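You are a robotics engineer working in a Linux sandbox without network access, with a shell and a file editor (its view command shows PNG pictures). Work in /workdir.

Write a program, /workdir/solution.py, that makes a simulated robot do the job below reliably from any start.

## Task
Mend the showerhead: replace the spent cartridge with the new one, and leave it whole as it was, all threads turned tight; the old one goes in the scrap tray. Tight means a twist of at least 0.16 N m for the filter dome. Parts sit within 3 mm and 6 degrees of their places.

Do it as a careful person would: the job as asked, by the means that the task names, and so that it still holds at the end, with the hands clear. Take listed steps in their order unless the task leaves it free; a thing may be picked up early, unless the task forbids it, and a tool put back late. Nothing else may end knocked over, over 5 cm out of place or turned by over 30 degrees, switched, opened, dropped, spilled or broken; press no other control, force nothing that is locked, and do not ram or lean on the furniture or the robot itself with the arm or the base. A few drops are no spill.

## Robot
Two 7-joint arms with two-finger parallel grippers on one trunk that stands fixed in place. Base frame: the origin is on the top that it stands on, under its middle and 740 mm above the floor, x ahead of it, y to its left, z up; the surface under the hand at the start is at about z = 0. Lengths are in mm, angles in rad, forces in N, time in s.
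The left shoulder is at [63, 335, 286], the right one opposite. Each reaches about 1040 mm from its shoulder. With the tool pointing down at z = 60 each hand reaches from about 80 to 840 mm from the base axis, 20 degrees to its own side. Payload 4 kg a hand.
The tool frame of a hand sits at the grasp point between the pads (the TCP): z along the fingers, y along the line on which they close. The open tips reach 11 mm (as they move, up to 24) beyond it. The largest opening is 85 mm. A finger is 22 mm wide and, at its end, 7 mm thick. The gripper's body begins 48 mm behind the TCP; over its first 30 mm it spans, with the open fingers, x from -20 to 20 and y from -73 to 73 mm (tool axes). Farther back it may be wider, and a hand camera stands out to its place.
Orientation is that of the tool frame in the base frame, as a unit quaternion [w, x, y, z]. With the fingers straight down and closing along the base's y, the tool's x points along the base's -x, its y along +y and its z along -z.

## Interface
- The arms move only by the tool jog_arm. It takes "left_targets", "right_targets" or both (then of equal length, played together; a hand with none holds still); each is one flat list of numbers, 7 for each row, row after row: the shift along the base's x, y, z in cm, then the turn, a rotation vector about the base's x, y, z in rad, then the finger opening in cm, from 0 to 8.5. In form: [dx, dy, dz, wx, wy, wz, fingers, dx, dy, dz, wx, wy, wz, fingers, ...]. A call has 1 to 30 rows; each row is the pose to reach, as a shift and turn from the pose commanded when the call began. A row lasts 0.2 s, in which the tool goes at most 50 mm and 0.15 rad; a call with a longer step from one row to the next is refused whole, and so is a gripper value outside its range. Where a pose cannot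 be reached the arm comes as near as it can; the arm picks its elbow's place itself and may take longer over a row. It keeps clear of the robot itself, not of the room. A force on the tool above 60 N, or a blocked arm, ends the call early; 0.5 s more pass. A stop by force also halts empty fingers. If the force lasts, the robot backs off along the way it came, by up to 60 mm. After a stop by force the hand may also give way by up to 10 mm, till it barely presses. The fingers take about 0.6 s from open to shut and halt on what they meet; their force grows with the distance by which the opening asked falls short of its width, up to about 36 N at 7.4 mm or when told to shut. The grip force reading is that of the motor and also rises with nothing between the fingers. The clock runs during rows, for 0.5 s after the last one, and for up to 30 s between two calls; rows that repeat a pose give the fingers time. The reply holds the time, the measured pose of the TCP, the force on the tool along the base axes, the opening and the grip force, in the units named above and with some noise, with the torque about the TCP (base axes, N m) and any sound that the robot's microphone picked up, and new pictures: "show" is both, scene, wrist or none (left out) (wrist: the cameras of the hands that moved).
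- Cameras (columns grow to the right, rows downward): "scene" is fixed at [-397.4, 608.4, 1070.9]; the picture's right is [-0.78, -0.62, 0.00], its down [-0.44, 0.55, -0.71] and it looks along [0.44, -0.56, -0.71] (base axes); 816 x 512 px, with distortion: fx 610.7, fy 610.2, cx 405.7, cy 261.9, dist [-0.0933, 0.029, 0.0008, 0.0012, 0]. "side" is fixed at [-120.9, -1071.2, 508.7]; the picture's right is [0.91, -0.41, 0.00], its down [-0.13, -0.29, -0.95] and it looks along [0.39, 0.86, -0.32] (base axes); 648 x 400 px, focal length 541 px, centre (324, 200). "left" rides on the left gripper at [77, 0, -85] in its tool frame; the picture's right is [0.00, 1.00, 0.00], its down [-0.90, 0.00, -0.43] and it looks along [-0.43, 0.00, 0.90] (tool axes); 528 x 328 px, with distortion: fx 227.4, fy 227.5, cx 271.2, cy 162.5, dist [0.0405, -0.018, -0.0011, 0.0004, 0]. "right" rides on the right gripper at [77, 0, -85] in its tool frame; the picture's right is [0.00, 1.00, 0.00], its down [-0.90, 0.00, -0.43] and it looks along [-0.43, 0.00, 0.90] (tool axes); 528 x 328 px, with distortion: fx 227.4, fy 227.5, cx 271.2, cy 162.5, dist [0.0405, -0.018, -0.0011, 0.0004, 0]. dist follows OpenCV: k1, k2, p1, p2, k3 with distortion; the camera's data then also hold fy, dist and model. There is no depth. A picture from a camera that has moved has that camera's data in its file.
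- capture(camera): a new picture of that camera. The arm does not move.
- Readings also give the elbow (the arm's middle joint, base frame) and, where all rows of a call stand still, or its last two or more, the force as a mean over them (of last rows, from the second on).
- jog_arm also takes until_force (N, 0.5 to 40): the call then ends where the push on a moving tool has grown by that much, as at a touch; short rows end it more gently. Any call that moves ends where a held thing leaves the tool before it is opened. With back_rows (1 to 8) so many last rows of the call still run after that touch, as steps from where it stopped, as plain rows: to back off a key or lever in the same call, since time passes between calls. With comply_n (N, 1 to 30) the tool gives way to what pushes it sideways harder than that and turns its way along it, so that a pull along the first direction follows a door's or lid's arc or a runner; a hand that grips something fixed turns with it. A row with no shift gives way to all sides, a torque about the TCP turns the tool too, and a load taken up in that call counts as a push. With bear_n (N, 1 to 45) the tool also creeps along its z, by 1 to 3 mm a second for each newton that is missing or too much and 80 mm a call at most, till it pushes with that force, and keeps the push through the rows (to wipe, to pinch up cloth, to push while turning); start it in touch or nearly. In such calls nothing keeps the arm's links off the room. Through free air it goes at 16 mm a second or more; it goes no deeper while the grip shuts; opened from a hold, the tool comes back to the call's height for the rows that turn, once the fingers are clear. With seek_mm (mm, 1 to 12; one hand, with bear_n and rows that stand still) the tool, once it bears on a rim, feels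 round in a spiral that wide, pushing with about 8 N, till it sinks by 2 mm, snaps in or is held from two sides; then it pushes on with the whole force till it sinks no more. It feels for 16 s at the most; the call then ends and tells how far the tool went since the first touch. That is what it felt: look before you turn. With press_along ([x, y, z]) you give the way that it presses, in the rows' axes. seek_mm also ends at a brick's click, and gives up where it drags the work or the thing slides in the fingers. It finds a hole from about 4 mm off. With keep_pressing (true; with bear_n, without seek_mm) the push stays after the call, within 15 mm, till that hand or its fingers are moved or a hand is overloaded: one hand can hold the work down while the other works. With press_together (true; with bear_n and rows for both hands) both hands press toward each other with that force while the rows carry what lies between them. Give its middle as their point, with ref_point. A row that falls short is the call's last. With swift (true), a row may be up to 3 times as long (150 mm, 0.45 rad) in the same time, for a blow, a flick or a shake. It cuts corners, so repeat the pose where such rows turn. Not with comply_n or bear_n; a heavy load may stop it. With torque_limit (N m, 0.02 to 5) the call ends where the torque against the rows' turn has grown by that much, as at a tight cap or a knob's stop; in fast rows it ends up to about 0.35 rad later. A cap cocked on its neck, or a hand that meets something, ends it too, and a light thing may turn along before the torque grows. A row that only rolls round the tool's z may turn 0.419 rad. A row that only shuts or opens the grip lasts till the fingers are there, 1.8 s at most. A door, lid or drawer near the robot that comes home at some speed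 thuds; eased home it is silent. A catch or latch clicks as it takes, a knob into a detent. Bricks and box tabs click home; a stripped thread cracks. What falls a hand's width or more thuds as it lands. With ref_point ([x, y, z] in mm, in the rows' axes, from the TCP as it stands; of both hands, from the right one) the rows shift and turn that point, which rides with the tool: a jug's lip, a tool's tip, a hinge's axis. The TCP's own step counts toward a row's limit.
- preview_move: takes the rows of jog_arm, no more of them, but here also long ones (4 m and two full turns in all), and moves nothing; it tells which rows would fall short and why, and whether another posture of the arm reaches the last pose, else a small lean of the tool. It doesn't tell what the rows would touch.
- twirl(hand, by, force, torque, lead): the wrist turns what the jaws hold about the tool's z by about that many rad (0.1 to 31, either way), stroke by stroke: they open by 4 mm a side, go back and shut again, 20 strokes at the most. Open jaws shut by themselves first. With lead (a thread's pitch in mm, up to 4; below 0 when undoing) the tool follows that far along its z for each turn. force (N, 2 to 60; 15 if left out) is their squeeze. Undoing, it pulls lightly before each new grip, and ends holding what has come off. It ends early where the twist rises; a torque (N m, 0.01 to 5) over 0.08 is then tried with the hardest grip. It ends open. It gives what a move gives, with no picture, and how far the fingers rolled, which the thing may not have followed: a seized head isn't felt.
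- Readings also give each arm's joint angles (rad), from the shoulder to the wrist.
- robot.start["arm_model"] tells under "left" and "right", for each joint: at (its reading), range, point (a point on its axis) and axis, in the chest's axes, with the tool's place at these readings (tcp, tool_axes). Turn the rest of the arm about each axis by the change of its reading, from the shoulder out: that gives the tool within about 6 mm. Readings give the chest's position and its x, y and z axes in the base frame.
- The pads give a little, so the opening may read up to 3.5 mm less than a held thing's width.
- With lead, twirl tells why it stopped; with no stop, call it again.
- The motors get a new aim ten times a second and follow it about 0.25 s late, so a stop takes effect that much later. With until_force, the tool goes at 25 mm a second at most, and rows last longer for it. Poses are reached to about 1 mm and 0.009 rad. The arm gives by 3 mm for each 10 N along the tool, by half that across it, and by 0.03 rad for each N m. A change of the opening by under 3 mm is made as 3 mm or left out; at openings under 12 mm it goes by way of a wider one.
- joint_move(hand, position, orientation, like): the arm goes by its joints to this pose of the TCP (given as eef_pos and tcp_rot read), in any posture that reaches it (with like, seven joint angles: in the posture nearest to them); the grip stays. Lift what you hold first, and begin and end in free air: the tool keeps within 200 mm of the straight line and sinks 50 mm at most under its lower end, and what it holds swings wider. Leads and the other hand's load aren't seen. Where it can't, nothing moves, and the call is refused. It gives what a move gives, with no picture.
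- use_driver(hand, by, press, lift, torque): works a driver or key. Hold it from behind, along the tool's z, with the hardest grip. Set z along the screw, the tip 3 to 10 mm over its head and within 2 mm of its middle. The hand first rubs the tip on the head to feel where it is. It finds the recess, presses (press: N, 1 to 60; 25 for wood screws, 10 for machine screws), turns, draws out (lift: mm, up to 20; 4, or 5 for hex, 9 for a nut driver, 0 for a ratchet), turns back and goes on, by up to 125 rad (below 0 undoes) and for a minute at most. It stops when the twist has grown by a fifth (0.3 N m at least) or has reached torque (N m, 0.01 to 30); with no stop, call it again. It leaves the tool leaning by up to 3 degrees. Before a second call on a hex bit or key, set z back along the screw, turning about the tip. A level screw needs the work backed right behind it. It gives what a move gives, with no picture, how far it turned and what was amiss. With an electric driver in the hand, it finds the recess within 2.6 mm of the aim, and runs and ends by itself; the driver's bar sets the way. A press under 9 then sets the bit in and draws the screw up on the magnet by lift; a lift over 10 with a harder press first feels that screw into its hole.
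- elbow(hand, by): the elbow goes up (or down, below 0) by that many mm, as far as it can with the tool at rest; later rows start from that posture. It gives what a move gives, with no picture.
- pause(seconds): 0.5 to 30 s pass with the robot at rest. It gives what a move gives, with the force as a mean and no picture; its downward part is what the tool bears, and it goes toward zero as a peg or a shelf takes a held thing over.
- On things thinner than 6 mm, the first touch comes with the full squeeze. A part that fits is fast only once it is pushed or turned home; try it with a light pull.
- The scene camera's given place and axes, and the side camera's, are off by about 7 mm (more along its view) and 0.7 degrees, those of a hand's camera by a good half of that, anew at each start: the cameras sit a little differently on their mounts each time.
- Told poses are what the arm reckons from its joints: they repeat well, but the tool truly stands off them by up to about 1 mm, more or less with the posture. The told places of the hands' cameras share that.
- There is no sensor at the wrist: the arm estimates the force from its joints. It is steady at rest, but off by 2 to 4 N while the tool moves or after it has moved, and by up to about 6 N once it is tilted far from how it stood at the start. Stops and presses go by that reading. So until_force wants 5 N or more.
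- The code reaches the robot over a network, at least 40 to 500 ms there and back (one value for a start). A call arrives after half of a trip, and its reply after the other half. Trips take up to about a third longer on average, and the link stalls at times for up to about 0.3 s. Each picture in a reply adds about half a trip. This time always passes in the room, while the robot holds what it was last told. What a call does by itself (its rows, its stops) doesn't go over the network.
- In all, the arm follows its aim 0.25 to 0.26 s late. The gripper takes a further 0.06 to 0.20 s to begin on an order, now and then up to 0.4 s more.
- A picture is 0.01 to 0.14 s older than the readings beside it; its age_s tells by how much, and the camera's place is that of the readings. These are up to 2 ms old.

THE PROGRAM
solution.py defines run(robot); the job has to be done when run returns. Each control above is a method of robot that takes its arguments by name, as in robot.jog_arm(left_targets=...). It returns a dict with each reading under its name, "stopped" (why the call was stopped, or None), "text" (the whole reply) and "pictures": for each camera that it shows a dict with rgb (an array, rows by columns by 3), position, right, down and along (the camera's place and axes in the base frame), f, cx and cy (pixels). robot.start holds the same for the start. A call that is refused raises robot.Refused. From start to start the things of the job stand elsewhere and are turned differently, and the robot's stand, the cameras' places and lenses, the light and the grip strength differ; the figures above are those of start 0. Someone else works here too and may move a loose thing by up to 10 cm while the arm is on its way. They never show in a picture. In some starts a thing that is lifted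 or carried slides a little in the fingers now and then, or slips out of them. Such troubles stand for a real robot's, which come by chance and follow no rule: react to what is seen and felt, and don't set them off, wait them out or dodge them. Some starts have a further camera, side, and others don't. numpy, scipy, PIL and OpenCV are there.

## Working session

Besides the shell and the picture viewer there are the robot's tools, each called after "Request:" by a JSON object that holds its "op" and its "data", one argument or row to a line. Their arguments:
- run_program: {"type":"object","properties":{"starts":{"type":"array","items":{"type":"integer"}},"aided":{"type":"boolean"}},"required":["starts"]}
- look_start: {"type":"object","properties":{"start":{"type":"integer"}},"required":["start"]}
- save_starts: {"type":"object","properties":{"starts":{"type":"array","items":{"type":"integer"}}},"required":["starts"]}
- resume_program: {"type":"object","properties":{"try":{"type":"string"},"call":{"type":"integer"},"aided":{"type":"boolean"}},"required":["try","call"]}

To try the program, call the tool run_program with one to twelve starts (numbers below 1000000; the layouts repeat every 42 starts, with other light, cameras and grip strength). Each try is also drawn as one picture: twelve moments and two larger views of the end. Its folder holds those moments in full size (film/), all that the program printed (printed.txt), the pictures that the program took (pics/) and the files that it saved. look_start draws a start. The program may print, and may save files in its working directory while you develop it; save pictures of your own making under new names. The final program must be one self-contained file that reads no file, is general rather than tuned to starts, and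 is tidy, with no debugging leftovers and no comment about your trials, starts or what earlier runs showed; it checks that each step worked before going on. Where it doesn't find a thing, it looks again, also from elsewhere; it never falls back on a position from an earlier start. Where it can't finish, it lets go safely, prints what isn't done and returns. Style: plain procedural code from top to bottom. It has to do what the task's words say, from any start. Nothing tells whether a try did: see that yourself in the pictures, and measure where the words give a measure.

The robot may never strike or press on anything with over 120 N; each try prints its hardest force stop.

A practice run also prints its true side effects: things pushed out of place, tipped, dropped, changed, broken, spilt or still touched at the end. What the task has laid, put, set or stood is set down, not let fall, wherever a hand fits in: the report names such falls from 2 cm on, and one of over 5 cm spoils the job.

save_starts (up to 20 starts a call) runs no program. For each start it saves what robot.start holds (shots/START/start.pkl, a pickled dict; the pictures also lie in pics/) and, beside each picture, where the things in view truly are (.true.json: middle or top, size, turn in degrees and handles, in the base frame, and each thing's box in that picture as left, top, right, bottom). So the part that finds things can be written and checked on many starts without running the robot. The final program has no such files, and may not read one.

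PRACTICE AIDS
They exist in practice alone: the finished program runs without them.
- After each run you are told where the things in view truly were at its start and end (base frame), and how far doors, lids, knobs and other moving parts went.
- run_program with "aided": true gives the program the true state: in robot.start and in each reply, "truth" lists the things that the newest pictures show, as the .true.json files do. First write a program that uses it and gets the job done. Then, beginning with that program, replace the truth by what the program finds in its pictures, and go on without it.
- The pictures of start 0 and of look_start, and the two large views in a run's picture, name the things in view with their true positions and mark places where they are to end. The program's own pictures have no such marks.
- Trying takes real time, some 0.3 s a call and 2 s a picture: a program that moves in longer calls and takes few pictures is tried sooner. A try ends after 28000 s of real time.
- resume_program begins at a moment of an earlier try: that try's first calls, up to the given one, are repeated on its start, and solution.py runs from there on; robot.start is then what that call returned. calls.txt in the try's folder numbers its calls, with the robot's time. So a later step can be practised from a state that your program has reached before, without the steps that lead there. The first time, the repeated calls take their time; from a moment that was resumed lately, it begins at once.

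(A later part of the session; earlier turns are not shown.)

```bash
cd /workdir && sed -n 1,420p src/core.py
```

```text
"""Mend the showerhead: swap its spent filter cartridge for the new one.

Lengths are in mm and angles in rad, in the robot's base frame.
A hand's "stance" is (x, y, z, heading, lean): where its TCP is, which way its camera
stands out, and how far its wrist leans that way. The jaws always close along a level line.
A thing's "place" is (x, y, z, heading, tilt): where its middle is, and which way and
how far its axis is tipped.
"""
from types import SimpleNamespace

import cv2
import numpy as np
from scipy import ndimage
from scipy.optimize import least_squares
from scipy.spatial.distance import cdist
from scipy.spatial.transform import Rotation

HANDS = ('left', 'right')
UP = np.array([0.0, 0.0, 1.0, 0.0, 0.0])
QUARTER = np.pi / 2
VIVID = ('blue', 'brown', 'red')
HEADINGS = np.arange(-np.pi, np.pi, np.pi / 12)
LEANS = (0, -0.3, 0.3, -0.55, 0.55, -0.8, 0.8)
WHOLE = ['new', 'cap', 'dome']  # the parts of the mended showerhead, from below

UPPER_ARM, FOREARM, WRIST = 421, 314, 309
PALM = 48                # the palm lies so far behind the TCP
WIDE = 85                # the largest opening
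HIGH = 360               # a TCP height that clears everything on the table
TALL = 290               # the height assumed for anything unknown on the table
MAST = [(0, 0, 0, 0, 54, 100), (-85, 0, 52, 0, 36, 112), (0, 0, -200, 0, 26, np.inf)]

THREAD_TURN = 15.8       # from the start of the dome's thread to its seat
THREAD_RISE = 5.0
THREAD_PITCH = 2.0
PRESS = 16               # N on the dome, so that the table holds the body against the twist
TIGHT = 0.3              # N m; well over what the job asks for
TRAY_FLOOR = 4

CELL = 5                 # the table is mapped in cells of this size
GROUND = np.stack(np.meshgrid(np.arange(-400.0, 800, CELL), np.arange(-950.0, 950, CELL),
                              [0.0], indexing='ij'), -1)[:, :, 0]


def circle(radius, z, count=24):
    angles = np.arange(count) * 2 * np.pi / count
    return np.c_[radius * np.cos(angles), radius * np.sin(angles), np.full(count, z)]


def drum(radius, low, high):
    return np.r_[circle(radius, low), circle(radius, high)]


def box(xs, ys, zs):
    return np.array([(x, y, z) for x in xs for y in ys for z in zs], float)


# Heights count from each thing's foot. "pieces" are convex and listed from below, each with
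# whether it shows the thing's colour (upright chrome walls only mirror the table). "ring" is a
# crisp circle (radius, height), "seat" the foot's height in the showerhead, "entry" the height
# at which the foot starts to engage, "pinch" where the pads take hold, "girth" the width there
# and "slide" how far the part can slide down before it leaves the pads.
CARTRIDGE = dict(radius=20.5, height=66, seat=28, entry=62, pinch=44, girth=41, slide=22, ring=(20.5, 56),
                 pieces=[(drum(20.5, 0, 56), 1), (drum(9, 56, 66), 1)])
THINGS = {
    'body': SimpleNamespace(colour='chrome', radius=55, height=62, pinch=45, girth=56, ring=(55, 9),
                            pieces=[(drum(55, 0, 9), 0), (circle(55, 9), 1), (drum(28, 30, 62), 0)]),
    'tray': SimpleNamespace(colour='red', radius=62, height=30, ring=None,
                            pieces=[(np.r_[box((-75, 75), (-55, 55), (30,)),
                                           box((-68, 68), (-48, 48), (0,))], 1)]),
    'new': SimpleNamespace(colour='white', **CARTRIDGE),
    'spent': SimpleNamespace(colour='brown', **CARTRIDGE),
    'cap': SimpleNamespace(colour='blue', radius=20.5, height=14, seat=84, entry=94, pinch=11, girth=41,
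                           slide=14, ring=(17.5, 14), pieces=[(drum(20.5, 0, 14), 1)]),
    'dome': SimpleNamespace(colour='chrome', radius=28, height=83, seat=52 + THREAD_RISE, entry=98,
                            pinch=26, girth=56, slide=30, ring=(8.4, 83),
                            pieces=[(drum(28, 0, 44), 0), (circle(27, 45), 1),
                                    (drum(14, 56, 83), 0), (circle(13, 83), 1)]),
}
# How a thing looks at a given tilt, where that is not as its pieces say. A lying thing's -x is up.
LOOKS = {
    ('dome', 0): [(circle(27, 45), 1), (drum(14, 56, 83), 0), (circle(13, 83), 1)],
    ('dome', QUARTER): [(circle(28, 0), 0), (drum(22, 44, 52), 0), (drum(13, 68, 83), 0), (drum(6, 52, 68), 1),
                        (drum(28, 0, 44)[drum(28, 0, 44)[:, 0] < -19], 1), (box((-10,), (-9, 9), (68, 83)), 1)],
}
STRAINER = [(circle(18, 14), 0), (circle(14, 14), 2)]  # the cap's top face; 2 marks where the colour must not show

now = SimpleNamespace()  # the newest readings, and all that is known of the table


class Mishap(Exception):
    """A step went wrong and may be tried again."""


class Impasse(Exception):
    """The job cannot be finished."""


# ---------------------------------------------------------------- geometry

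def tipped(heading, tilt):
    """Rotation matrices that tip z by `tilt` toward `heading`."""
    ch, sh, ct, st = np.cos(heading), np.sin(heading), np.cos(tilt), np.sin(tilt)
    return np.stack([np.stack([ch * ct, -sh, ch * st], -1),
                     np.stack([sh * ct, ch, sh * st], -1),
                     np.stack([-st, 0 * st, ct], -1)], -2)


def attitude(stances):
    """The tool's axes, as columns, in each stance."""
    return tipped(stances[..., 3], stances[..., 4]) * [1, -1, -1]


def wrists(stances):
    return stances[..., :3] - WRIST * attitude(stances)[..., 2]


def wrapped(angle):
    return (angle + np.pi) % (2 * np.pi) - np.pi


def apart(one, other):
    """The level distance between places or stances."""
    return np.linalg.norm(np.asarray(one)[..., :2] - np.asarray(other)[..., :2], axis=-1)


def subdivide(corners, step, turn):
    """Evenly spaced stances along a line through the given ones."""
    corners = np.array(corners, float)
    moves = np.diff(corners, axis=0)
    rows = np.maximum(np.linalg.norm(moves[:, :3], axis=1) / step, np.hypot(*moves[:, 3:].T) / turn)
    marks = np.r_[0, np.cumsum(rows + 1e-9)]
    along = np.linspace(0, marks[-1], int(np.ceil(marks[-1])) + 1)
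    return np.column_stack([np.interp(along, marks, column) for column in corners.T])


def climb(score, start, steps):
    """Pattern search for the highest score; returns it and where it is."""
    best, value = start, score(start)
    for scale in (1, 0.5, 0.25, 0.125):
        for _ in range(12):
            trials = [best + sign * scale * step for step in steps for sign in (1, -1)]
            values = [score(trial) for trial in trials]
            if max(values) <= value:
                break
            best, value = trials[np.argmax(values)], max(values)
    return value, best


def points_of(name, place, points):
    """Points given in a thing's own frame, in the base frame."""
    return (points - [0, 0, THINGS[name].height / 2]) @ tipped(place[3], place[4]).T + place[:3]


def half_height(name, tilt):
    thing = THINGS[name]
    return thing.height / 2 * abs(np.cos(tilt)) + thing.radius * abs(np.sin(tilt))


def resting(name, xy, floor=0, heading=0, tilt=0):
    return np.array([xy[0], xy[1], floor + half_height(name, tilt), heading, tilt], float)


def seated(name, body=None):
    """The place of a part in the showerhead."""
    return resting(name, now.places['body'] if body is None else body, THINGS[name].seat + now.proud.get(name, 0))


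def place_of(name):
    return seated(name) if name in now.stack else now.places[name]


def top_of(name):
    """The height of a thing's top; for the body, with all that is stacked in it."""
    if name == 'body' and now.stack:
        return top_of(now.stack[-1])
    place = place_of(name)
    return place[2] + half_height(name, place[4])


def in_tray(xy):
    tray = now.places['tray']
    local = (np.r_[xy[:2], 0] - tray[:3]) @ tipped(tray[3], 0.0)
    return abs(local[0]) < 70 and abs(local[1]) < 50


def is_held(name):
    return now.held is not None and now.held.name == name


def standing_about():
    """The loose things whose places are known."""
    return [name for name in now.places if name not in now.lost and name not in now.stack and not is_held(name)]


def accounted_for():
    """The loose things and the parts in the showerhead, as far as their places are known."""
    loose = standing_about()
    return loose + now.stack if 'body' in loose else loose


def unstack(name):
    """Stop counting a part as sitting in the showerhead."""
    now.places[name] = seated(name)
    now.stack.remove(name)
    now.proud.pop(name, 0)
    now.secured.discard(name)
    now.askew.discard(name)


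def lose(name):
    """Note that a thing is not where it was thought to be."""
    if name in now.stack:
        unstack(name)
    now.lost.add(name)


def refute(name):
    """Lose a thing, and be wary of finding it at the same place again."""
    now.refuted.append((name, place_of(name)))
    lose(name)


def count_askew(name):
    """Take a part to lie on the showerhead in some unknown way."""
    if name not in now.stack:
        now.stack.append(name)
    now.lost.discard(name)
    now.askew.add(name)
    now.proud[name] = (THINGS[name].entry - THINGS[name].seat) / 3


# ---------------------------------------------------------------- moving the arms

def act(control, **arguments):
    """Call one of the robot's controls, keep its readings and notice a part that got away."""
    try:
        now.reading = getattr(now.robot, control)(**arguments)
    except now.robot.Refused as refusal:
        raise Mishap(f'{control} was refused: {refusal}') from refusal
    held = now.held
    if held and ('left the tool' in (now.reading['stopped'] or '')
                 or width(held.hand) < THINGS[held.name].girth - 5):
        now.places[held.name] = resting(held.name, held_place())
        now.held = None
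        lose(held.name)
        raise Mishap(f'the {held.name} slipped out of the fingers')
    return now.reading['stopped']


def width(hand):
    return now.reading[hand + '_gripper_width']


def tool_pose(hand):
    w, x, y, z = now.reading[hand + '_tcp_rot']
    return np.array(now.reading[hand + '_eef_pos'], float), Rotation.from_quat([x, y, z, w]).as_matrix()


def other_than(hand):
    return HANDS[1 - HANDS.index(hand)]


def side(hand):
    return 1 if hand == 'left' else -1


def azimuth(hand, points):
    offset = np.asarray(points)[..., :2] - now.shoulder[hand][:2]
    return np.arctan2(offset[..., 1], offset[..., 0])


def stance_of(hand):
    """The measured stance, its heading counted so that the last joint's stop is never passed."""
    position, axes = tool_pose(hand)
    near = azimuth(hand, position - WRIST * axes[:, 2]) - side(hand) * now.reading[hand + '_joint angles'][6]
    heading = near + wrapped(np.arctan2(axes[0, 1], -axes[1, 1]) - near)
    return np.r_[position, heading, np.arctan2(-axes[2, 0], -axes[2, 2])]


def held_place():
    """Where the middle of the held part is."""
    position, axes = tool_pose(now.held.hand)
    return position + axes @ now.held.middle


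def rows_to(hand, stances):
    position, axes = tool_pose(hand)
    turns = Rotation.from_matrix(attitude(stances) @ axes.T).as_rotvec()
    for previous, turn in zip(turns, turns[1:]):
        if np.linalg.norm(turn - previous) > np.pi:  # carry on past half a turn
            turn *= 1 - 2 * np.pi / np.linalg.norm(turn)
    rows = np.c_[(stances[:, :3] - position) / 10, turns, np.full(len(stances), now.opening[hand] / 10)]
    return {hand + '_targets': rows.ravel().tolist()}


def stand_still(hand, rows, **options):
    return act('jog_arm', **{hand + '_targets': [0, 0, 0, 0, 0, 0, now.opening[hand] / 10] * rows}, **options)


def set_fingers(hand, opening):
    now.opening[hand] = float(min(opening, WIDE))
    stand_still(hand, 3)


def glide(hand, corners, step=35, touch=None):
    """Move through the given stances. With `touch` (N), tell whether a touch ended the move."""
    path = subdivide([stance_of(hand), *corners], step, 0.13)[1:]
    for first in range(0, len(path), 20):
        part = path[first:first + 20]
        stopped = act('jog_arm', **rows_to(hand, part), **({'until_force': touch} if touch else {}))
        if stopped and touch:
            return True
        miss = np.abs(stance_of(hand) - part[-1])
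        if stopped or miss[:3].max() > 12 or miss[3:].max() > 0.1:
            raise Mishap(f'the {hand} arm fell short: {stopped or "out of reach"}')
    return False


def posture(hand, stances):
    """Elbow-up joint angles for each stance, and how strained they are (inf: out of reach)."""
    axes = attitude(stances)
    wrist = wrists(stances) - now.shoulder[hand]
    span, bearing = np.linalg.norm(wrist, axis=1), np.arctan2(wrist[:, 1], wrist[:, 0])
    elbow = np.arccos(np.clip((span ** 2 - UPPER_ARM ** 2 - FOREARM ** 2) / (2 * UPPER_ARM * FOREARM), -1, 1))
    pitch = np.arccos(wrist[:, 2] / span) - np.arctan2(FOREARM * np.sin(elbow), UPPER_ARM + FOREARM * np.cos(elbow))
    local = tipped(bearing, pitch + elbow).transpose(0, 2, 1) @ axes
    swivel = np.arctan2(local[:, 1, 2], local[:, 0, 2])
    bend = np.arccos(np.clip(local[:, 2, 2], -1, 1))
    roll = np.arctan2(-local[:, 2, 1], local[:, 2, 0])
    sign = side(hand)
    joints = np.c_[-sign * bearing, pitch, 0 * span, elbow, sign * swivel, bend, sign * roll]
    fits = ((span > 238) & (span < 730) & (pitch > -0.3) & (bend > 0.12) & (bend < 2.0)
            & (abs(swivel) < 2.0) & (abs(roll) < 2.7) & (abs(bearing) < 2.3))
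    strain = ((roll / 2.5) ** 2 + (swivel / 1.2) ** 2 + 3 * stances[:, 4] ** 2
              + 2 * np.exp((238 - span) / 30) + 2 * np.exp((span - 730) / 40))
    return joints, np.where(fits, strain, np.inf)


def mind_elbow(hand):
    """Raise an elbow that has swung out to the side, where it might meet the room."""
    bearing = azimuth(hand, wrists(stance_of(hand)))
    if abs((now.reading[hand + '_elbow'] - now.shoulder[hand]) @ [-np.sin(bearing), np.cos(bearing), 0]) > 60:
        act('elbow', hand=hand, by=300)


# ---------------------------------------------------------------- seeing

def ramp(values, low, high):
    return np.clip((values - low) / (high - low), 0, 1)


def tones(rgb):
    """Red against blue, green against both, and lightness, all as logarithms."""
    red, green, blue = np.log(cv2.GaussianBlur(rgb.astype(np.float32), (0, 0), 0.7) + 8).transpose(2, 0, 1)
    return np.dstack([red - blue, green - (red + blue) / 2, (red + green + blue) / 3])


def table_tone(pictures):
    """The table is the bluest large surface that a camera sees."""
    pixels = np.concatenate([tones(picture['rgb'])[:190].reshape(-1, 3) for picture in pictures])
    pixels = pixels[pixels[:, 2] > np.median(pixels[:, 2]) - 0.5]
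    return np.median(pixels[abs(pixels[:, 0] - np.percentile(pixels[:, 0], 12)) < 0.07], axis=0)


def camera_of(picture, mount):
    """A picture's camera, shifted and turned by the error of its mount."""
    axes = np.array([picture['right'], picture['down'], picture['along']]).T
    return SimpleNamespace(
        position=picture['position'] + axes @ mount[:3], axes=axes @ Rotation.from_rotvec(mount[3:]).as_matrix(),
        matrix=np.array([[picture['f'], 0, picture['cx']], [0, picture.get('fy', picture['f']), picture['cy']],
                         [0, 0, 1]]),
        dist=np.array(picture.get('dist', [0] * 5), float))


def project(camera, points):
    local = (points - camera.position) @ camera.axes
    x, y = np.moveaxis(local[..., :2] / np.maximum(local[..., 2:], 1), -1, 0)
    k1, k2, p1, p2, k3 = camera.dist
    r2 = np.minimum(x * x + y * y, 3)
    radial = 1 + r2 * (k1 + r2 * (k2 + r2 * k3)) + 2 * (p1 * np.clip(y, -2, 2) + p2 * np.clip(x, -2, 2))
    bent = np.stack([x * radial + p2 * r2, y * radial + p1 * r2], -1)
    return bent * camera.matrix.diagonal()[:2] + camera.matrix[:2, 2]


def back_project(camera, pixels, z):
    """Where the rays through some pixels come down to the height z."""
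    flat = cv2.undistortPoints(pixels.reshape(-1, 1, 2).astype(float), camera.matrix, camera.dist)[:, 0]
    rays = np.c_[flat, np.ones(len(flat))] @ camera.axes.T
    return (camera.position + rays * ((z - camera.position[2]) / rays[:, 2:]))[:, :2]


def sample(image, pixels):
    return ndimage.map_coordinates(image.astype(np.float32), [pixels[..., 1], pixels[..., 0]], order=1)


def fill(canvas, pixels, value):
    """Paint the convex hull of some pixels."""
    corners = np.round(np.clip(pixels, -3000, 3000) * 16).astype(np.int32)
    cv2.fillConvexPoly(canvas, cv2.convexHull(corners), value, cv2.LINE_8, 4)


def disc(radius):
    return cv2.getStructuringElement(cv2.MORPH_ELLIPSE, (2 * radius + 1,) * 2)


def fingertip(opening):
    """How far the tips reach beyond the TCP."""
    return min(11 + (WIDE - opening) / 4, 24)


def snapshot(hand):
    picture = now.robot.capture(camera=hand)['pictures'][hand]
    return SimpleNamespace(hand=hand, picture=picture, tool=tool_pose(hand), opening=width(hand))


def robot_blocks():
    """Convex blocks round the mast and the arms' bases."""
    blocks = [drum(54, 0, 40), drum(46, 40, 80), box((-110, 0), (-30, 30), (75, 112)), box((0, 80), (-30, 30), (75, 112))]
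    blocks += [drum(22, z, z + 40) - [0.33 * (z - 80), 0, 0] for z in range(100, 400, 40)]
```

Request:
{"op": "run_program", "data": {
  "starts": [210,211,212,213,214,215,216,217,218,219,220,221]
}}

```text
start 210: the program ran to its end; ended at 559 s after 312 calls; force stops 0; side effects: none; picture: runs/033_start210/film.png
truly, at the start (base frame, mm): showerhead body middle [250.0, -138.0, 31.0], turned -102.0 degrees; new cartridge middle [246.0, -320.0, 33.0], turned 23.0 degrees; filter dome middle [250.0, -138.0, 94.0], turned -102.0 degrees; shower scrap top [83.0, 150.0, 4.0], turned -82.0 degrees; leaflet middle [479.0, -143.0, 133.0], turned -92.0 degrees
truly, at the end (base frame, mm): showerhead body middle [252.0, -144.0, 31.0], turned -108.0 degrees; new cartridge middle [252.0, -144.0, 61.0], turned -14.0 degrees; filter dome middle [252.0, -144.0, 94.0], turned -7.0 degrees; spent cartridge middle [82.0, 150.0, 37.0], turned 93.0 degrees
The showerhead is mended.

start 211: the program ran to its end; ended at 594 s after 349 calls; force stops 0; side effects: none; picture: runs/033_start211/film.png
truly, at the start (base frame, mm): showerhead body middle [234.0, -347.0, 31.0], turned 85.0 degrees; new cartridge middle [216.0, -167.0, 33.0], turned -175.0 degrees; filter dome middle [234.0, -347.0, 94.0], turned 85.0 degrees; shower scrap top [218.0, -569.0, 4.0], turned 100.0 degrees; scrap tray middle [218.0, -569.0, 15.0], turned 100.0 degrees
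truly, at the end (base frame, mm): showerhead body middle [231.0, -355.0, 31.0], turned 63.0 degrees; new cartridge middle [231.0, -355.0, 61.0], turned 135.0 degrees; filter dome middle [231.0, -355.0, 94.0], turned 158.0 degrees; spent cartridge middle [218.0, -570.0, 37.0], turned 71.0 degrees; shower scrap top [218.0, -569.0, 4.0], turned 100.0 degrees; scrap tray middle [218.0, -569.0, 15.0], turned 100.0 degrees; leaflet middle [-181.0, -356.0, 133.0], turned 101.0 degrees
the dome slipped out of the fingers
The showerhead is mended.

start 212: the program ran to its end; ended at 587 s after 357 calls; force stops 0; side effects: none; picture: runs/033_start212/film.png
truly, at the start (base frame, mm): showerhead body middle [179.0, 33.0, 31.0], turned 106.0 degrees; new cartridge middle [12.0, 208.0, 33.0], turned 86.0 degrees; filter dome middle [179.0, 33.0, 94.0], turned 106.0 degrees; shower scrap top [129.0, -155.0, 4.0], turned 65.0 degrees
truly, at the end (base frame, mm): showerhead body middle [194.0, 78.0, 31.0], turned 97.0 degrees; new cartridge middle [194.0, 78.0, 61.0], turned 122.0 degrees; filter dome middle [194.0, 78.0, 94.0], turned -161.0 degrees; spent cartridge middle [129.0, -154.0, 37.0], turned -26.0 degrees; shower scrap top [129.0, -155.0, 4.0], turned 65.0 degrees
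The showerhead is mended.

start 213: the program ran to its end; ended at 619 s after 334 calls; force stops 0; side effects: none; picture: runs/033_start213/film.png
truly, at the start (base frame, mm): showerhead body middle [120.0, -129.0, 31.0], turned 31.0 degrees; new cartridge middle [152.0, 112.0, 33.0], turned 158.0 degrees; filter dome middle [120.0, -129.0, 94.0], turned 31.0 degrees; shower scrap top [264.0, -329.0, 4.0], turned 132.0 degrees; scrap tray middle [264.0, -329.0, 15.0], turned 132.0 degrees
truly, at the end (base frame, mm): showerhead body middle [122.0, -133.0, 31.0], turned 27.0 degrees; new cartridge middle [122.0, -133.0, 61.0], turned 110.0 degrees; filter dome middle [122.0, -133.0, 94.0], turned 129.0 degrees; spent cartridge middle [264.0, -329.0, 37.0], turned 163.0 degrees; shower scrap top [264.0, -329.0, 4.0], turned 132.0 degrees
The showerhead is mended.

start 214: the program ran to its end; ended at 718 s after 373 calls; force stops 0; side effects: none; picture: runs/033_start214/film.png
truly, at the start (base frame, mm): showerhead body middle [190.0, -30.0, 31.0], turned -89.0 degrees; new cartridge middle [161.0, -217.0, 33.0], turned 180.0 degrees; filter dome middle [190.0, -30.0, 94.0], turned -89.0 degrees; shower scrap top [172.0, 124.0, 4.0], turned -92.0 degrees; leaflet middle [420.0, -61.0, 133.0], turned -108.0 degrees; scrap tray middle [172.0, 124.0, 15.0], turned -92.0 degrees
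truly, at the end (base frame, mm): showerhead body middle [235.0, -29.0, 31.0], turned -90.0 degrees; new cartridge middle [235.0, -29.0, 61.0], turned 150.0 degrees; filter dome middle [235.0, -29.0, 94.0], turned 60.0 degrees; spent cartridge middle [172.0, 103.0, 37.0], turned -162.0 degrees
the new is no longer between the fingers
The showerhead is mended.

start 215: the program ran to its end; ended at 574 s after 345 calls; force stops 0; side effects: none; picture: runs/033_start215/film.png
truly, at the start (base frame, mm): showerhead body middle [145.0, -49.0, 31.0], turned -35.0 degrees; new cartridge middle [41.0, -173.0, 33.0], turned 108.0 degrees; filter dome middle [145.0, -49.0, 94.0], turned -35.0 degrees; shower scrap top [77.0, 165.0, 4.0], turned -71.0 degrees; leaflet middle [373.0, -67.0, 133.0], turned -85.0 degrees
truly, at the end (base frame, mm): showerhead body middle [133.0, -184.0, 31.0], turned -38.0 degrees; new cartridge middle [133.0, -185.0, 61.0], turned 73.0 degrees; filter dome middle [133.0, -184.0, 94.0], turned 106.0 degrees; spent cartridge middle [84.0, 147.0, 37.0], turned 131.0 degrees; shower scrap top [77.0, 165.0, 4.0], turned -71.0 degrees
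The showerhead is mended.

start 216: the program ran to its end; ended at 582 s after 318 calls; force stops 0; side effects: none; picture: runs/033_start216/film.png
truly, at the start (base frame, mm): showerhead body middle [247.0, -112.0, 31.0], turned -73.0 degrees; new cartridge middle [162.0, -258.0, 33.0], turned 161.0 degrees; filter dome middle [247.0, -112.0, 94.0], turned -73.0 degrees; shower scrap top [133.0, 139.0, 4.0], turned -76.0 degrees; leaflet middle [498.0, -230.0, 133.0], turned -101.0 degrees
truly, at the end (base frame, mm): showerhead body middle [249.0, -116.0, 31.0], turned -95.0 degrees; new cartridge middle [249.0, -116.0, 61.0], turned 139.0 degrees; filter dome middle [249.0, -116.0, 94.0], turned 22.0 degrees; spent cartridge middle [138.0, 117.0, 37.0], turned -163.0 degrees; shower scrap top [133.0, 139.0, 4.0], turned -76.0 degrees
The showerhead is mended.

start 217: the program ran to its end; ended at 545 s after 318 calls; force stops 0; side effects: none; picture: runs/033_start217/film.png
truly, at the start (base frame, mm): showerhead body middle [327.0, 244.0, 31.0], turned -103.0 degrees; new cartridge middle [229.0, 122.0, 33.0], turned 119.0 degrees; filter dome middle [327.0, 244.0, 94.0], turned -103.0 degrees; shower scrap top [293.0, 475.0, 4.0], turned -119.0 degrees; leaflet middle [497.0, 69.0, 133.0], turned -126.0 degrees; scrap tray middle [293.0, 475.0, 15.0], turned -119.0 degrees
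truly, at the end (base frame, mm): showerhead body middle [329.0, 245.0, 31.0], turned -112.0 degrees; new cartridge middle [329.0, 245.0, 61.0], turned 110.0 degrees; filter dome middle [329.0, 245.0, 94.0], turned -55.0 degrees; spent cartridge middle [291.0, 475.0, 37.0], turned 79.0 degrees; shower scrap top [293.0, 475.0, 4.0], turned -119.0 degrees; leaflet middle [497.0, 69.0, 133.0], turned -126.0 degrees
The showerhead is mended.

start 218: the program ran to its end; ended at 677 s after 332 calls; force stops 0; side effects: none; picture: runs/033_start218/film.png
truly, at the start (base frame, mm): showerhead body middle [181.0, -29.0, 31.0], turned -53.0 degrees; new cartridge middle [236.0, -170.0, 33.0], turned -43.0 degrees; filter dome middle [181.0, -29.0, 94.0], turned -53.0 degrees; shower scrap top [251.0, 153.0, 4.0], turned -89.0 degrees; leaflet middle [481.0, -128.0, 133.0], turned -72.0 degrees; scrap tray middle [251.0, 153.0, 15.0], turned -89.0 degrees
truly, at the end (base frame, mm): showerhead body middle [226.0, -29.0, 31.0], turned -49.0 degrees; new cartridge middle [226.0, -29.0, 61.0], turned -45.0 degrees; filter dome middle [226.0, -29.0, 94.0], turned 107.0 degrees; spent cartridge middle [256.0, 154.0, 37.0], turned -154.0 degrees; shower scrap top [251.0, 153.0, 4.0], turned -89.0 degrees
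The showerhead is mended.

start 219: the program ran to its end; ended at 641 s after 326 calls; force stops 0; side effects: none; picture: runs/033_start219/film.png
truly, at the start (base frame, mm): showerhead body middle [185.0, -236.0, 31.0], turned 70.0 degrees; new cartridge middle [311.0, -303.0, 33.0], turned -154.0 degrees; filter dome middle [185.0, -236.0, 94.0], turned 70.0 degrees; shower scrap top [210.0, -506.0, 4.0], turned 83.0 degrees; scrap tray middle [210.0, -506.0, 15.0], turned 83.0 degrees
truly, at the end (base frame, mm): showerhead body middle [186.0, -240.0, 31.0], turned 69.0 degrees; new cartridge middle [186.0, -240.0, 61.0], turned 176.0 degrees; filter dome middle [186.0, -240.0, 94.0], turned -132.0 degrees; spent cartridge middle [212.0, -506.0, 37.0], turned 37.0 degrees; shower scrap top [210.0, -506.0, 4.0], turned 83.0 degrees; scrap tray middle [210.0, -506.0, 15.0], turned 83.0 degrees; leaflet middle [-131.0, -323.0, 133.0], turned 98.0 degrees
The showerhead is mended.

start 220: the program ran to its end; ended at 573 s after 339 calls; force stops 0; side effects: none; picture: runs/033_start220/film.png
truly, at the start (base frame, mm): showerhead body middle [203.0, -1.0, 31.0], turned -88.0 degrees; new cartridge middle [177.0, -162.0, 33.0], turned -9.0 degrees; filter dome middle [203.0, -1.0, 94.0], turned -88.0 degrees; shower scrap top [261.0, 158.0, 4.0], turned -98.0 degrees; leaflet middle [486.0, -64.0, 133.0], turned -82.0 degrees; scrap tray middle [261.0, 158.0, 15.0], turned -98.0 degrees
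truly, at the end (base frame, mm): showerhead body middle [205.0, -6.0, 31.0], turned -96.0 degrees; new cartridge middle [205.0, -6.0, 61.0], turned -48.0 degrees; filter dome middle [205.0, -6.0, 94.0], turned -10.0 degrees; spent cartridge middle [262.0, 158.0, 37.0], turned 64.0 degrees; shower scrap top [261.0, 158.0, 4.0], turned -98.0 degrees
The showerhead is mended.

start 221: the program ran to its end; ended at 531 s after 331 calls; force stops 0; side effects: none; picture: runs/033_start221/film.png
truly, at the start (base frame, mm): showerhead body middle [132.0, 92.0, 31.0], turned 61.0 degrees; new cartridge middle [1.0, 175.0, 33.0], turned -2.0 degrees; filter dome middle [132.0, 92.0, 94.0], turned 61.0 degrees; shower scrap top [133.0, -107.0, 4.0], turned 108.0 degrees; scrap tray middle [133.0, -107.0, 15.0], turned 108.0 degrees
truly, at the end (base frame, mm): showerhead body middle [172.0, 112.0, 31.0], turned 61.0 degrees; new cartridge middle [172.0, 112.0, 61.0], turned 58.0 degrees; filter dome middle [172.0, 112.0, 94.0], turned 162.0 degrees; spent cartridge middle [132.0, -106.0, 37.0], turned -58.0 degrees; shower scrap top [133.0, -107.0, 4.0], turned 108.0 degrees
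The showerhead is mended.
```

```bash
cd /workdir && sed -n 420,900p src/core.py
```

```text
    blocks += [drum(22, z, z + 40) - [0.33 * (z - 80), 0, 0] for z in range(100, 400, 40)]
    return blocks + [drum(48 if z < 200 else 85, z, z + 40) + shoulder * [1, 1, 0]
                     for shoulder in now.shoulder.values() for z in range(0, 360, 40)]


def develop(view):
    """Add a snapshot's camera, its colour classes and the pixels that the robot leaves clear."""
    view.camera = camera_of(view.picture, now.mount[view.hand])
    position, axes = view.tool
    half, tip = view.opening / 2, fingertip(view.opening) - 3
    blocks = [block * [1, sign, 1] for sign in (1, -1)
              for block in (box((-11, 11), (half, half + 10), (tip - 38, tip)),
                            box((-19, 19), (half + 3, 72), (-62, tip - 36)))]
    blocks.append(box((-20, 20), (-40, 40), (-62, -PALM)))
    hidden = np.zeros(view.picture['rgb'].shape[:2], np.uint8)
    for block in blocks + ([now.held.rims] if now.held and now.held.hand == view.hand else []):
        fill(hidden, project(view.camera, position + block @ axes.T), 1)
    view.past_hand = cv2.dilate(hidden, disc(4)) == 0
    for block in robot_blocks():
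        if ((block - view.camera.position) @ view.camera.axes[:, 2]).min() > 15:
            fill(hidden, project(view.camera, block), 1)
    view.clear = cv2.dilate(hidden, disc(4)) == 0

    tone = tones(view.picture['rgb']) - now.tone[view.hand]
    alike = view.clear & (abs(tone[..., 0]) < 0.07) & (abs(tone[..., 1]) < 0.035) & (tone[..., 2] > -0.7)
    drift = np.median(tone[alike], axis=0) if alike.sum() > 3000 else np.zeros(3)
    warm, green, light = (tone - drift).transpose(2, 0, 1)
    neutral, vivid = ramp(warm, 0.06, 0.18) * ramp(-warm, -0.75, -0.55), ramp(warm, 0.6, 0.85)
    view.colour = {'chrome': np.maximum(neutral, ramp(-light, 0.6, 0.9) * (1 - vivid) * ramp(warm, -0.2, -0.1)),
                   'white': cv2.morphologyEx(neutral * ramp(light, -0.7, -0.45), cv2.MORPH_CLOSE, disc(3)),
                   'blue': ramp(-warm, 0.1, 0.3),
                   'red': vivid * ramp(-green, 0.14, 0.24),
                   'brown': vivid * ramp(green, -0.14, -0.06)}
    view.table = view.clear & (abs(warm) < 0.11) & (green > -0.04) & (light > -0.8)
    view.beyond = view.clear & (warm > 0.7)
    view.darkness = -light
    rgb = view.picture['rgb'].astype(np.float32) + 8
    view.warmth = rgb[..., 0] - np.exp(now.tone[view.hand][0] + drift[0]) * rgb[..., 2]
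    return view


def covered_by(view, places):
    """The pixels that things may take up at these places."""
    canvas = np.zeros(view.clear.shape, np.uint8)
    for name, place in places.items():
        for piece, _ in THINGS[name].pieces:
            fill(canvas, project(view.camera, points_of(name, place, piece)), 1)
    return cv2.dilate(canvas, disc(2)) > 0


def agreement(view, name, place, usable, caution):
    """How much more of its colour shows within a thing's outline than around it; -1 if out of sight.

    With `caution`, the share of the outline that cannot be seen counts against it.
    """
    thing = THINGS[name]
    if apart(place, view.camera.position) > 2.2 * (view.camera.position[2] - place[2]):
        return -1
    look = LOOKS.get((name, place[4]), thing.pieces)
    if name == 'cap' and (view.camera.position - place[:3]) @ tipped(place[3], place[4])[:, 2] > thing.height / 2:
        look = look + STRAINER
    outlines = [(project(view.camera, points_of(name, place, piece)), shows) for piece, shows in look]
    if name == 'body':
        outlines += [(project(view.camera, points_of(part, seated(part, place), piece)), 0)
                     for part in now.stack for piece, _ in THINGS[part].pieces]
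    pixels = np.concatenate([outline for outline, _ in outlines])
    band = max(2, int(6 * view.camera.matrix[0, 0] / np.linalg.norm(place[:3] - view.camera.position)))
    low, high = pixels.min(0) - band, pixels.max(0) + band + 1
    (left, top), (right, bottom) = np.clip([low, high], 0, usable.shape[::-1]).astype(int)
    in_frame = (right - left) * (bottom - top) / np.prod(high - low)
    if in_frame < 0.6:
        return -1
    inside, whole = np.zeros((2, bottom - top, right - left), np.uint8)
    for outline, shows in outlines:
        fill(inside, outline - (left, top), shows)
        fill(whole, outline - (left, top), 1)
    usable, colour = usable[top:bottom, left:right], view.colour[thing.colour][top:bottom, left:right]
    wider = cv2.dilate(whole, disc(band))
    within, around, amiss = usable & (inside == 1), usable & (wider > whole), usable & (inside == 2)
    if within.sum() < max(0.5 * (inside == 1).sum(), 12) or around.sum() < 12:
        return -1
    against = colour[around].mean() + colour[amiss].sum() / (amiss.sum() + 5)
    unseen = 1 - in_frame * usable[wider > 0].mean()
    return max(float(colour[within].mean() - against - caution * unseen), -0.9)


def likely_spots(view, name, usable):
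    """A few spots on the table where a patch of a thing's colour and size shows."""
    thing = THINGS[name]
    height = {'body': 9, 'dome': 40}.get(name, thing.height / 2)
    pixels = project(view.camera, GROUND + [0, 0, height])
    colour = view.colour[thing.colour] * usable
    if name == 'cap':
        colour = cv2.dilate(colour, disc(4))  # from above, its colour is only a thin rim
    colour = sample(colour, pixels)
    reach = round(thing.radius / CELL)
    core, wide = (cv2.filter2D(colour, -1, disc(r) / disc(r).sum()) for r in (reach, 2 * reach))
    response = (core - wide) * now.top
    peaks = np.argwhere((response == ndimage.maximum_filter(response, reach + 2)) & (response > 0.15))
    return [GROUND[tuple(peak)] for peak in sorted(peaks, key=lambda peak: -response[tuple(peak)])[:5]]


def ways_to_rest(name, xy):
    if name == 'body':
        return [resting(name, xy)]
    if name == 'tray':
        return [resting(name, xy, heading=heading) for heading in HEADINGS[:12]]
    floor = TRAY_FLOOR if 'tray' in now.places and in_tray(xy) else 0
    return ([resting(name, xy, floor, 0, tilt) for tilt in ((0, np.pi) if name == 'cap' else (0,))]
            + [resting(name, xy + offset, floor, np.arctan2(offset[1], offset[0]), QUARTER)
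               for offset in circle(20 if name == 'dome' else 3, 0, 12)])


def ring_edge(view, name, place, reach):
    """Pixels on an upright thing's crisp circle, sought within `reach` of where it should be."""
    radius, z = THINGS[name].ring
    offsets = np.arange(-reach, reach + 0.1, 0.25)
    spokes = np.stack([points_of(name, place, circle(radius + offset, z, 72)) for offset in offsets], 1)
    pixels = project(view.camera, spokes)
    profile = sample(view.darkness if name == 'dome' else view.warmth, pixels)
    fall = -ndimage.gaussian_filter(profile, (0.7, 3), (0, 1), mode=('wrap', 'nearest'))
    spoke, steepest = np.arange(72), fall.argmax(1)
    edge, strength = pixels[spoke, steepest], fall[spoke, steepest]
    return edge[(steepest > 0) & (steepest < len(offsets) - 1) & (sample(view.clear, edge) > 0.99)
                & (strength > max(0.3 * np.percentile(strength, 75), 1e-3))]


def ring_misses(camera, name, place, edge):
    radius, z = THINGS[name].ring
    return apart(back_project(camera, edge, place[2] - THINGS[name].height / 2 + z), place) - radius


def pinpoint(view, name, place):
    """An upright thing's place, fitted to its crisp circle; None if the circle isn't there."""
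    for reach in (5, 2):
        edge = ring_edge(view, name, place, reach)
        if len(edge) < 24:
            return None
        fit = least_squares(lambda xy: ring_misses(view.camera, name, np.r_[xy, place[2:]], edge),
                            place[:2], loss='cauchy', f_scale=0.6)
        place = np.r_[fit.x, place[2:]]
    return place if (abs(fit.fun) < 1.0).sum() >= 24 else None


def sprawls(view, name, place, usable):
    """Whether the patch of colour under a find reaches far beyond it, as at the corner of something large."""
    patches, _ = ndimage.label(usable & (view.colour[THINGS[name].colour] > 0.5))
    outline = covered_by(view, {name: place})
    patch = patches == np.bincount(patches[outline & (patches > 0)], minlength=1).argmax()
    return (patch & ~outline).sum() > 1.5 * outline.sum()


def doubt(name, place, views, usable):
    """How much it speaks against a find that it lies where it cannot, or where something else was before."""
    refuted = any(other == name and apart(place, spot) < 20 for other, spot in now.refuted)
    in_body = name != 'body' and 'body' in standing_about() and apart(place, now.places['body']) < 48
    unsure = len(views) == 1 and (on_map(now.to_unknown, place) < 8 or sprawls(views[0], name, place, usable[0]))
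    return 1.0 * (in_body or not on_map(now.top, place)) + 0.3 * refuted + 0.3 * unsure


def recognise(views, name, thorough):
    """Look for a thing in some views: (agreement, place), the agreement -1 if its place is out of sight."""
    others = {other: place_of(other) for other in accounted_for()
              if other not in (name, 'tray') and not (name == 'body' and other in now.stack)}
    colour = THINGS[name].colour
    usable = [view.clear & ~covered_by(view, others) | view.past_hand & (view.colour[colour] > 0.5) & (colour in VIVID)
              for view in views]

    def score(place, caution=0):
        values = np.array([agreement(view, name, place, mask, caution) for view, mask in zip(views, usable)])
        values = values[values > -1]
        if not len(values):
            return -1
        return values.mean() + 0.04 * (len(values) - 1) - 0.08 * (place[4] > 0)

    def fitted(place):
        turnable = name == 'tray' or place[4] == QUARTER
        return climb(score, place, np.diag([6, 6, 0, 0.25, 0])[[0, 1, 3] if turnable else [0, 1]])

    fits = []
    if name in standing_about():
        if score(now.places[name]) == -1:
            return -1, None
        value, place = fitted(now.places[name])
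        fits.append((value + 0.1, place))
    if thorough or not fits or fits[0][0] < 0.6:
        guesses = [place for view, mask in zip(views, usable)
                   for spot in likely_spots(view, name, mask) for place in ways_to_rest(name, spot)]
        guesses.sort(key=lambda place: -score(place, 1))
        for tilt, count in ((0, 3 * len(views)), (QUARTER, 4), (np.pi, 2)):
            for _, place in map(fitted, [guess for guess in guesses if guess[4] == tilt][:count]):
                value = score(place, 1.0 / len(views)) - doubt(name, place, views, usable) - 0.2 * (not thorough)
                fits.append((max(value, 0), place))
    return max(fits, key=lambda fit: fit[0], default=(0, None))


def chart(view):
    """Add the table top and the open floor that a view shows to the map."""
    pixels = project(view.camera, GROUND)
    near = apart(GROUND, view.camera.position) < 2 * view.camera.position[2]
    upright = {name: place_of(name) for name in accounted_for() if place_of(name)[4] == 0}
    known = view.clear & covered_by(view, upright)
    now.table |= near & (sample(view.table, pixels) > 0.9)
    now.open |= near & (sample(view.table | view.beyond | known, pixels) > 0.9)

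    robot = np.min([apart(GROUND, spot) for spot in [(0, 0), *now.shoulder.values()]], axis=0) < 85
    patches, _ = ndimage.label(ndimage.binary_opening(now.open | robot, disc(1)))
    free = ndimage.binary_closing(patches == np.bincount(patches[patches > 0]).argmax(), disc(4))
    room = np.zeros(free.shape, np.uint8)
    fill(room, np.argwhere(free | now.visited)[:, ::-1], 1)
    now.to_unknown = ndimage.distance_transform_edt(free) * CELL - 8
    now.to_wall = ndimage.distance_transform_edt(room) * CELL - 8
    table = ndimage.binary_opening(now.table, disc(1))
    now.top = ndimage.distance_transform_edt(ndimage.distance_transform_edt(~table) * CELL < 80) * CELL > 75
    now.to_edge = ndimage.distance_transform_edt(now.top & free) * CELL


def on_map(field, points):
    cells = np.round((points[..., :2] - GROUND[0, 0, :2]) / CELL).astype(int)
    return field[tuple(np.moveaxis(np.clip(cells, 0, np.array(field.shape) - 1), -1, 0))]


def observe(hand, wanted=None):
    """Take a picture and bring the places of the things in it up to date; `view.seen` names them."""
    view = develop(snapshot(hand))
    view.seen = {'body'} if now.holder else set()
    for name in list(now.places):
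        if name in now.stack or is_held(name) or name in view.seen or (now.holder and name != wanted):
            continue
        value, place = recognise([view], name, name == wanted)
        if value >= 0.5:
            close = np.linalg.norm(place[:3] - view.camera.position) < 330
            exact = pinpoint(view, name, place) if close and place[4] == 0 and THINGS[name].ring else None
            now.places[name] = place if exact is None else exact
            now.lost.discard(name)
            view.seen.add(name)
        elif value > -1 and name == wanted and name not in now.lost:
            refute(name)
    chart(view)
    return view


def pad_mount(views):
    """The shift of a hand's camera on its mount, from the edges of its own dark pads."""
    light = np.max([tones(view.picture['rgb'])[..., 2] for view in views], axis=0)
    light = np.minimum(light, np.median(light[:190]) - 0.3)
    position, axes = views[0].tool
    half = views[0].opening / 2
    ends, backs = box(np.arange(-8, 9, 2), (-half, half), (7.5,)), box((-11,), (-half, half), np.arange(-22, 5, 3))
    edges = np.r_[ends, backs]
    outward = np.r_[np.tile([0, 0, 1.5], (len(ends), 1)), np.tile([-1.2, 0, 0], (len(backs), 1))]
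    points = position + np.stack([edges + outward, edges - outward]) @ axes.T
    camera = camera_of(views[0].picture, np.zeros(6))
    shift = np.zeros(3)
    for step, count in ((1, 14), (0.2, 7)):
        shifts = shift + box(*[step * np.arange(-count, count + 1)] * 3)
        outside, inside = sample(light, project(camera, points[:, None] - (shifts @ camera.axes.T)[:, None]))
        shift = shifts[(outside - inside).mean(1).argmax()]
    return np.r_[shift, 0, 0, 0]


def fit_mount(views, rings):
    """Refine a camera's mount from views of the showerhead's circles. Tells whether they agree."""
    hand, first = views[0].hand, views[0]
    start = now.mount[hand]
    pads = first.tool[0] + box((-11,), (-42.5, 42.5), (-20, 7.5)) @ first.tool[1].T
    pad_pixels = project(camera_of(first.picture, start), pads)
    guess = np.r_[start, now.places['body'][:2]]

    def misses(values):
        cameras = [camera_of(view.picture, values[:6]) for view in views]
        parts = [ring_misses(cameras[index], name, resting(name, values[6:], floor), edge) / 0.6
                 for index, name, floor, edge in edges]
        return np.concatenate([*parts, (project(cameras[0], pads) - pad_pixels).ravel(), values[3:6] / 0.007])

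    for reach in (6, 3, 2):
        for view in views:
            view.camera = camera_of(view.picture, guess[:6])
        edges = [(index, name, floor, ring_edge(view, name, resting(name, guess[6:], floor), reach))
                 for index, view in enumerate(views) for name, floor in rings]
        if min(len(edge) for *_, edge in edges) < 20:
            return False
        fit = least_squares(misses, guess, loss='soft_l1', x_scale=[1, 1, 1, 0.004, 0.004, 0.004, 1, 1])
        guess = fit.x
    if np.median(abs(fit.fun)) > 0.9:
        return False
    now.mount[hand], now.places['body'][:2] = guess[:6], guess[6:]
    return True


# ---------------------------------------------------------------- planning

def hand_shape(opening, held=None):
    """Upright drums (x, y, z, radius, depth) round the hand and what it holds, in the tool's frame."""
    half, tip = opening / 2, fingertip(opening)
    finger = np.array([(6, half + 3, tip - 5, 5), (-6, half + 3, tip - 5, 5), (0, half + 8, tip - 28, 12),
                       (0, 0.55 * half + 30, -45, 20), (0, 0.3 * half + 38, -78, 20), (58, 28, -152, 22)])
    balls = np.r_[finger, finger * [1, -1, 1, 1],
                  [(0, 0, -90, 40), (0, 0, -135, 40), (0, 0, -185, 42), (0, 0, -245, 44), (0, 0, -WRIST, 55),
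                   (82, 0, -97, 22), (55, 0, -110, 12), (-45, 0, -92, 20), (-45, 0, -115, 20)]]
    shape = np.c_[balls, balls[:, 3]]
    if held:
        shape = np.r_[shape, np.c_[held.rims[::2], np.tile([3, held.leeway], (len(held.rims[::2]), 1))]]
    return shape


def arm_balls(hand, stances, opening):
    """Balls (x, y, z, radius) round the hand and the forearm, which may swing, for each stance."""
    shape, joints = hand_shape(opening), posture(hand, stances)[0]
    centres = shape[:, :3] @ attitude(stances).transpose(0, 2, 1) + stances[:, None, :3]
    wrist = wrists(stances)
    elbow = now.shoulder[hand] + UPPER_ARM * tipped(-side(hand) * joints[:, 0], joints[:, 1])[:, :, 2]
    forearm = wrist[:, None] + (elbow - wrist)[:, None] * np.linspace(0.2, 1, 5)[:, None]
    radii = np.tile(np.r_[shape[:, 3], np.linspace(55, 80, 5)], (len(stances), 1))
    return np.dstack([np.concatenate([centres, forearm], 1), radii])


def between_arms(balls, others):
    """The least gap between each of one arm's sets of balls and each of the other's."""
    flat, flat_others = balls.reshape(-1, 4), others.reshape(-1, 4)
    spans = cdist(flat[:, :3], flat_others[:, :3]) - flat[:, 3:] - flat_others[:, 3]
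    return spans.reshape(*balls.shape[:2], *others.shape[:2]).min((1, 3))


def crowding(hand, stances, others):
    """The cost of a hand's rising from each of its stances, beside each stance of the other hand."""
    beside = arm_balls(other_than(hand), others, THINGS['body'].girth)
    gap = np.min([between_arms(arm_balls(hand, stances + rise * UP, 63), beside) for rise in (0, 35, 70)], axis=0)
    own, other = (np.arctan2(wrist[:, 1], wrist[:, 0]) for wrist in (wrists(stances), wrists(others)))
    crossed = side(hand) * (own[:, None] - other) < 0
    return np.where(gap < 5, np.inf, 3 * ramp(-gap, -30, -5) + 4 * crossed)


def obstacles(ignore=()):
    """What stands on the table, as level capsules (x0, y0, x1, y1, radius, top)."""
    capsules = MAST + [(*shoulder[:2], *shoulder[:2], 52, np.inf) for shoulder in now.shoulder.values()]
    for name in set(standing_about()) - set(ignore):
        place, thing = now.places[name], THINGS[name]
        if name == 'tray':
            corners = points_of(name, place, box((-71, 71), (-51, 51), (0,))[[0, 1, 3, 2, 0]])[:, :2]
            capsules += [(*one, *other, 4, thing.height) for one, other in zip(corners, corners[1:])]
        elif name == 'body':
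            capsules += [(*place[:2], *place[:2], radius, z) for radius, z in ((55, 14), (44, 30), (28, top_of(name)))]
        else:
            inset = min(thing.radius, thing.height) / 2
            ends = points_of(name, place, box((0,), (0,), (inset, thing.height - inset)))[:, :2]
            capsules.append((*ends[0], *ends[1], thing.radius, top_of(name)))
    return np.array(capsules)


def gaps(points, capsules):
    """The level distance from each point to each capsule."""
    offset, along = points[..., None, :2] - capsules[:, :2], capsules[:, 2:4] - capsules[:, :2]
    share = np.clip((offset * along).sum(-1) / np.maximum((along ** 2).sum(-1), 1e-9), 0, 1)
    return np.linalg.norm(offset - share[..., None] * along, axis=-1) - capsules[:, 4]


def least_height(stances, shape, margin, ignore=()):
    """The lowest z at which the hand is clear, for the other values of each stance."""
    centres = shape[:, :3] @ attitude(stances).transpose(0, 2, 1) + stances[:, None, :3] * [1, 1, 0]
    reach, capsules = shape[:, 3] + margin, obstacles(ignore)
    below = np.where(gaps(centres, capsules) < reach[:, None], capsules[:, 5], 0).max(-1)
    below = np.where(on_map(now.to_unknown, centres) < reach, np.maximum(below, TALL), below)
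    below = np.where(on_map(now.to_wall, centres) < reach, np.inf, below)
    return (below + shape[:, 4] - centres[..., 2]).max(-1)


def route(hand, goal, other_at=None, start=None, held=None):
    """A clear path for a hand to a stance, low if it carries a part; None if there is none.

    Where the other hand is, where this one starts and what it holds are as they are now, unless given.
    """
    start = stance_of(hand) if start is None else start
    held = now.held if now.held and now.held.hand == hand else held
    opening = THINGS[held.name].girth if held else max(width(hand), now.opening[hand])
    shape = hand_shape(opening, held)
    other = other_than(hand)
    beside = arm_balls(other, (stance_of(other) if other_at is None else other_at)[None], width(other))
    detours = [np.zeros(3)] + [offset for radius in (70, 150, 250) for offset in circle(radius, 0, 8)]
    best, least = None, np.inf
    for detour in detours:
        via = (start + goal) / 2 + np.r_[detour, 0, 0]
        for corners in ([start, via, goal], [start, np.r_[via[:3], start[3:]], np.r_[via[:3], goal[3:]], goal]):
            path = subdivide(corners, 10, 0.1)
            floor = least_height(path, shape, 18)
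            narrow = floor > np.maximum(path[:, 2], TALL - 90)
            floor = np.where(narrow, least_height(path, shape, 4), floor) + 6
            way = np.r_[0, np.cumsum(np.maximum(apart(path[1:], path[:-1]), 60 * abs(np.diff(path[:, 3]))))]
            if held:
                path[:, 2] = min(start[2], goal[2])
            else:
                floor = np.maximum(floor, np.minimum(170, np.minimum(start[2] + way, goal[2] + way[-1] - way)))
            if floor.max() > HIGH + 40:
                continue
            slopes = floor - 1.5 * np.maximum(abs(way[:, None] - way) - 10, 0)
            path[:, 2] = np.maximum(path[:, 2], slopes.max(1))
            joints, strain = posture(hand, path[1:])
            if np.isinf(strain[2:]).any() or abs(np.diff(joints, axis=0)).max(initial=0) > 0.7:
                continue
            gap = between_arms(arm_balls(hand, path[::2], opening), beside)[:, 0]
            if gap.min() < min(0, gap[0] - 5):
                continue
            cost = way[-1] + 30 * narrow.sum() + (3 if held else 1) * path[:, 2].max()
            if cost < least:
                best, least = np.r_[path, [goal]], cost
            if not detour.any() and not narrow.any() and path[:, 2].max() < max(start[2], goal[2], 170) + 15:
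                return best
    return best


def travel(hand, goal):
    path = route(hand, goal)
    if path is None:
        raise Mishap(f'there is no clear way for the {hand} hand')
    glide(hand, path)


def previews_well(paths):
    """Whether the hands can follow their paths, one after the other, without meeting a stop or the robot."""
    targets = {}
    for turn, (hand, path) in enumerate(paths.items()):
        rows = subdivide([stance_of(hand), *path], 10, 0.05)
        progress = np.clip(np.linspace(0, len(paths), 31)[1:] - turn, 0, 1)
        targets.update(rows_to(hand, rows[np.round(progress * (len(rows) - 1)).astype(int)]))
    try:
        return 'fall short' not in now.robot.preview_move(**targets)['text']
    except now.robot.Refused:
        return False


def rise_to(hand, height):
    """Go straight up toward a height, as far as the arm reaches."""
    stance = stance_of(hand)
    for z in np.arange(height, stance[2] + 5, -15):
        above = np.r_[stance[:2], z, stance[3:]]
        if previews_well({hand: [above]}):
            glide(hand, [above])
            return


def park(hand):
    """Fold an arm away, high up and as far out to its own side as the room allows. Tells whether it could."""
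    if hand in now.parked:
        return True
    mind_elbow(hand)
    for angle in side(hand) * np.radians(np.arange(100, -61, -20)):
        stance = np.r_[now.shoulder[hand][:2] + 290 * np.array([np.cos(angle), np.sin(angle)]), HIGH, angle, 0]
        if least_height(stance[None], hand_shape(WIDE), 30)[0] < HIGH:
            path = route(hand, stance)
            if path is not None and previews_well({hand: path}):
                glide(hand, path, step=45)
                mind_elbow(hand)
                now.parked.add(hand)
                return True
    return False


def make_way_for(hand):
    other = other_than(hand)
    if not (other == now.holder or park(other) or (park(hand) and park(other))):
        raise Mishap(f'there is no room to park the {other} arm')
    now.parked.discard(hand)
    mind_elbow(hand)


def aimed(hand, points, headings, lean, offset):
    """Stances that put a point of the tool's frame on any of `points`, with any of the headings."""
    stances = np.array([(*point[:3], heading, lean) for point in points for heading in headings], float)
    stances[:, :3] -= attitude(stances) @ offset
    bearing = azimuth(hand, wrists(stances))
    stances[:, 3] = bearing + wrapped(stances[:, 3] - bearing)
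    return stances


def ranked(hand, stances, rise, shape, ignore=(), costs=0):
    """Those stances that are clear, and within reach up to `rise` above, best first, with their costs.

    Stances that have been tried before cost more, so that a second try differs from the first.
    """
    costs = costs + np.maximum(posture(hand, stances)[1], posture(hand, stances + rise * UP)[1])
    stances, costs = stances[np.isfinite(costs)], costs[np.isfinite(costs)]
```

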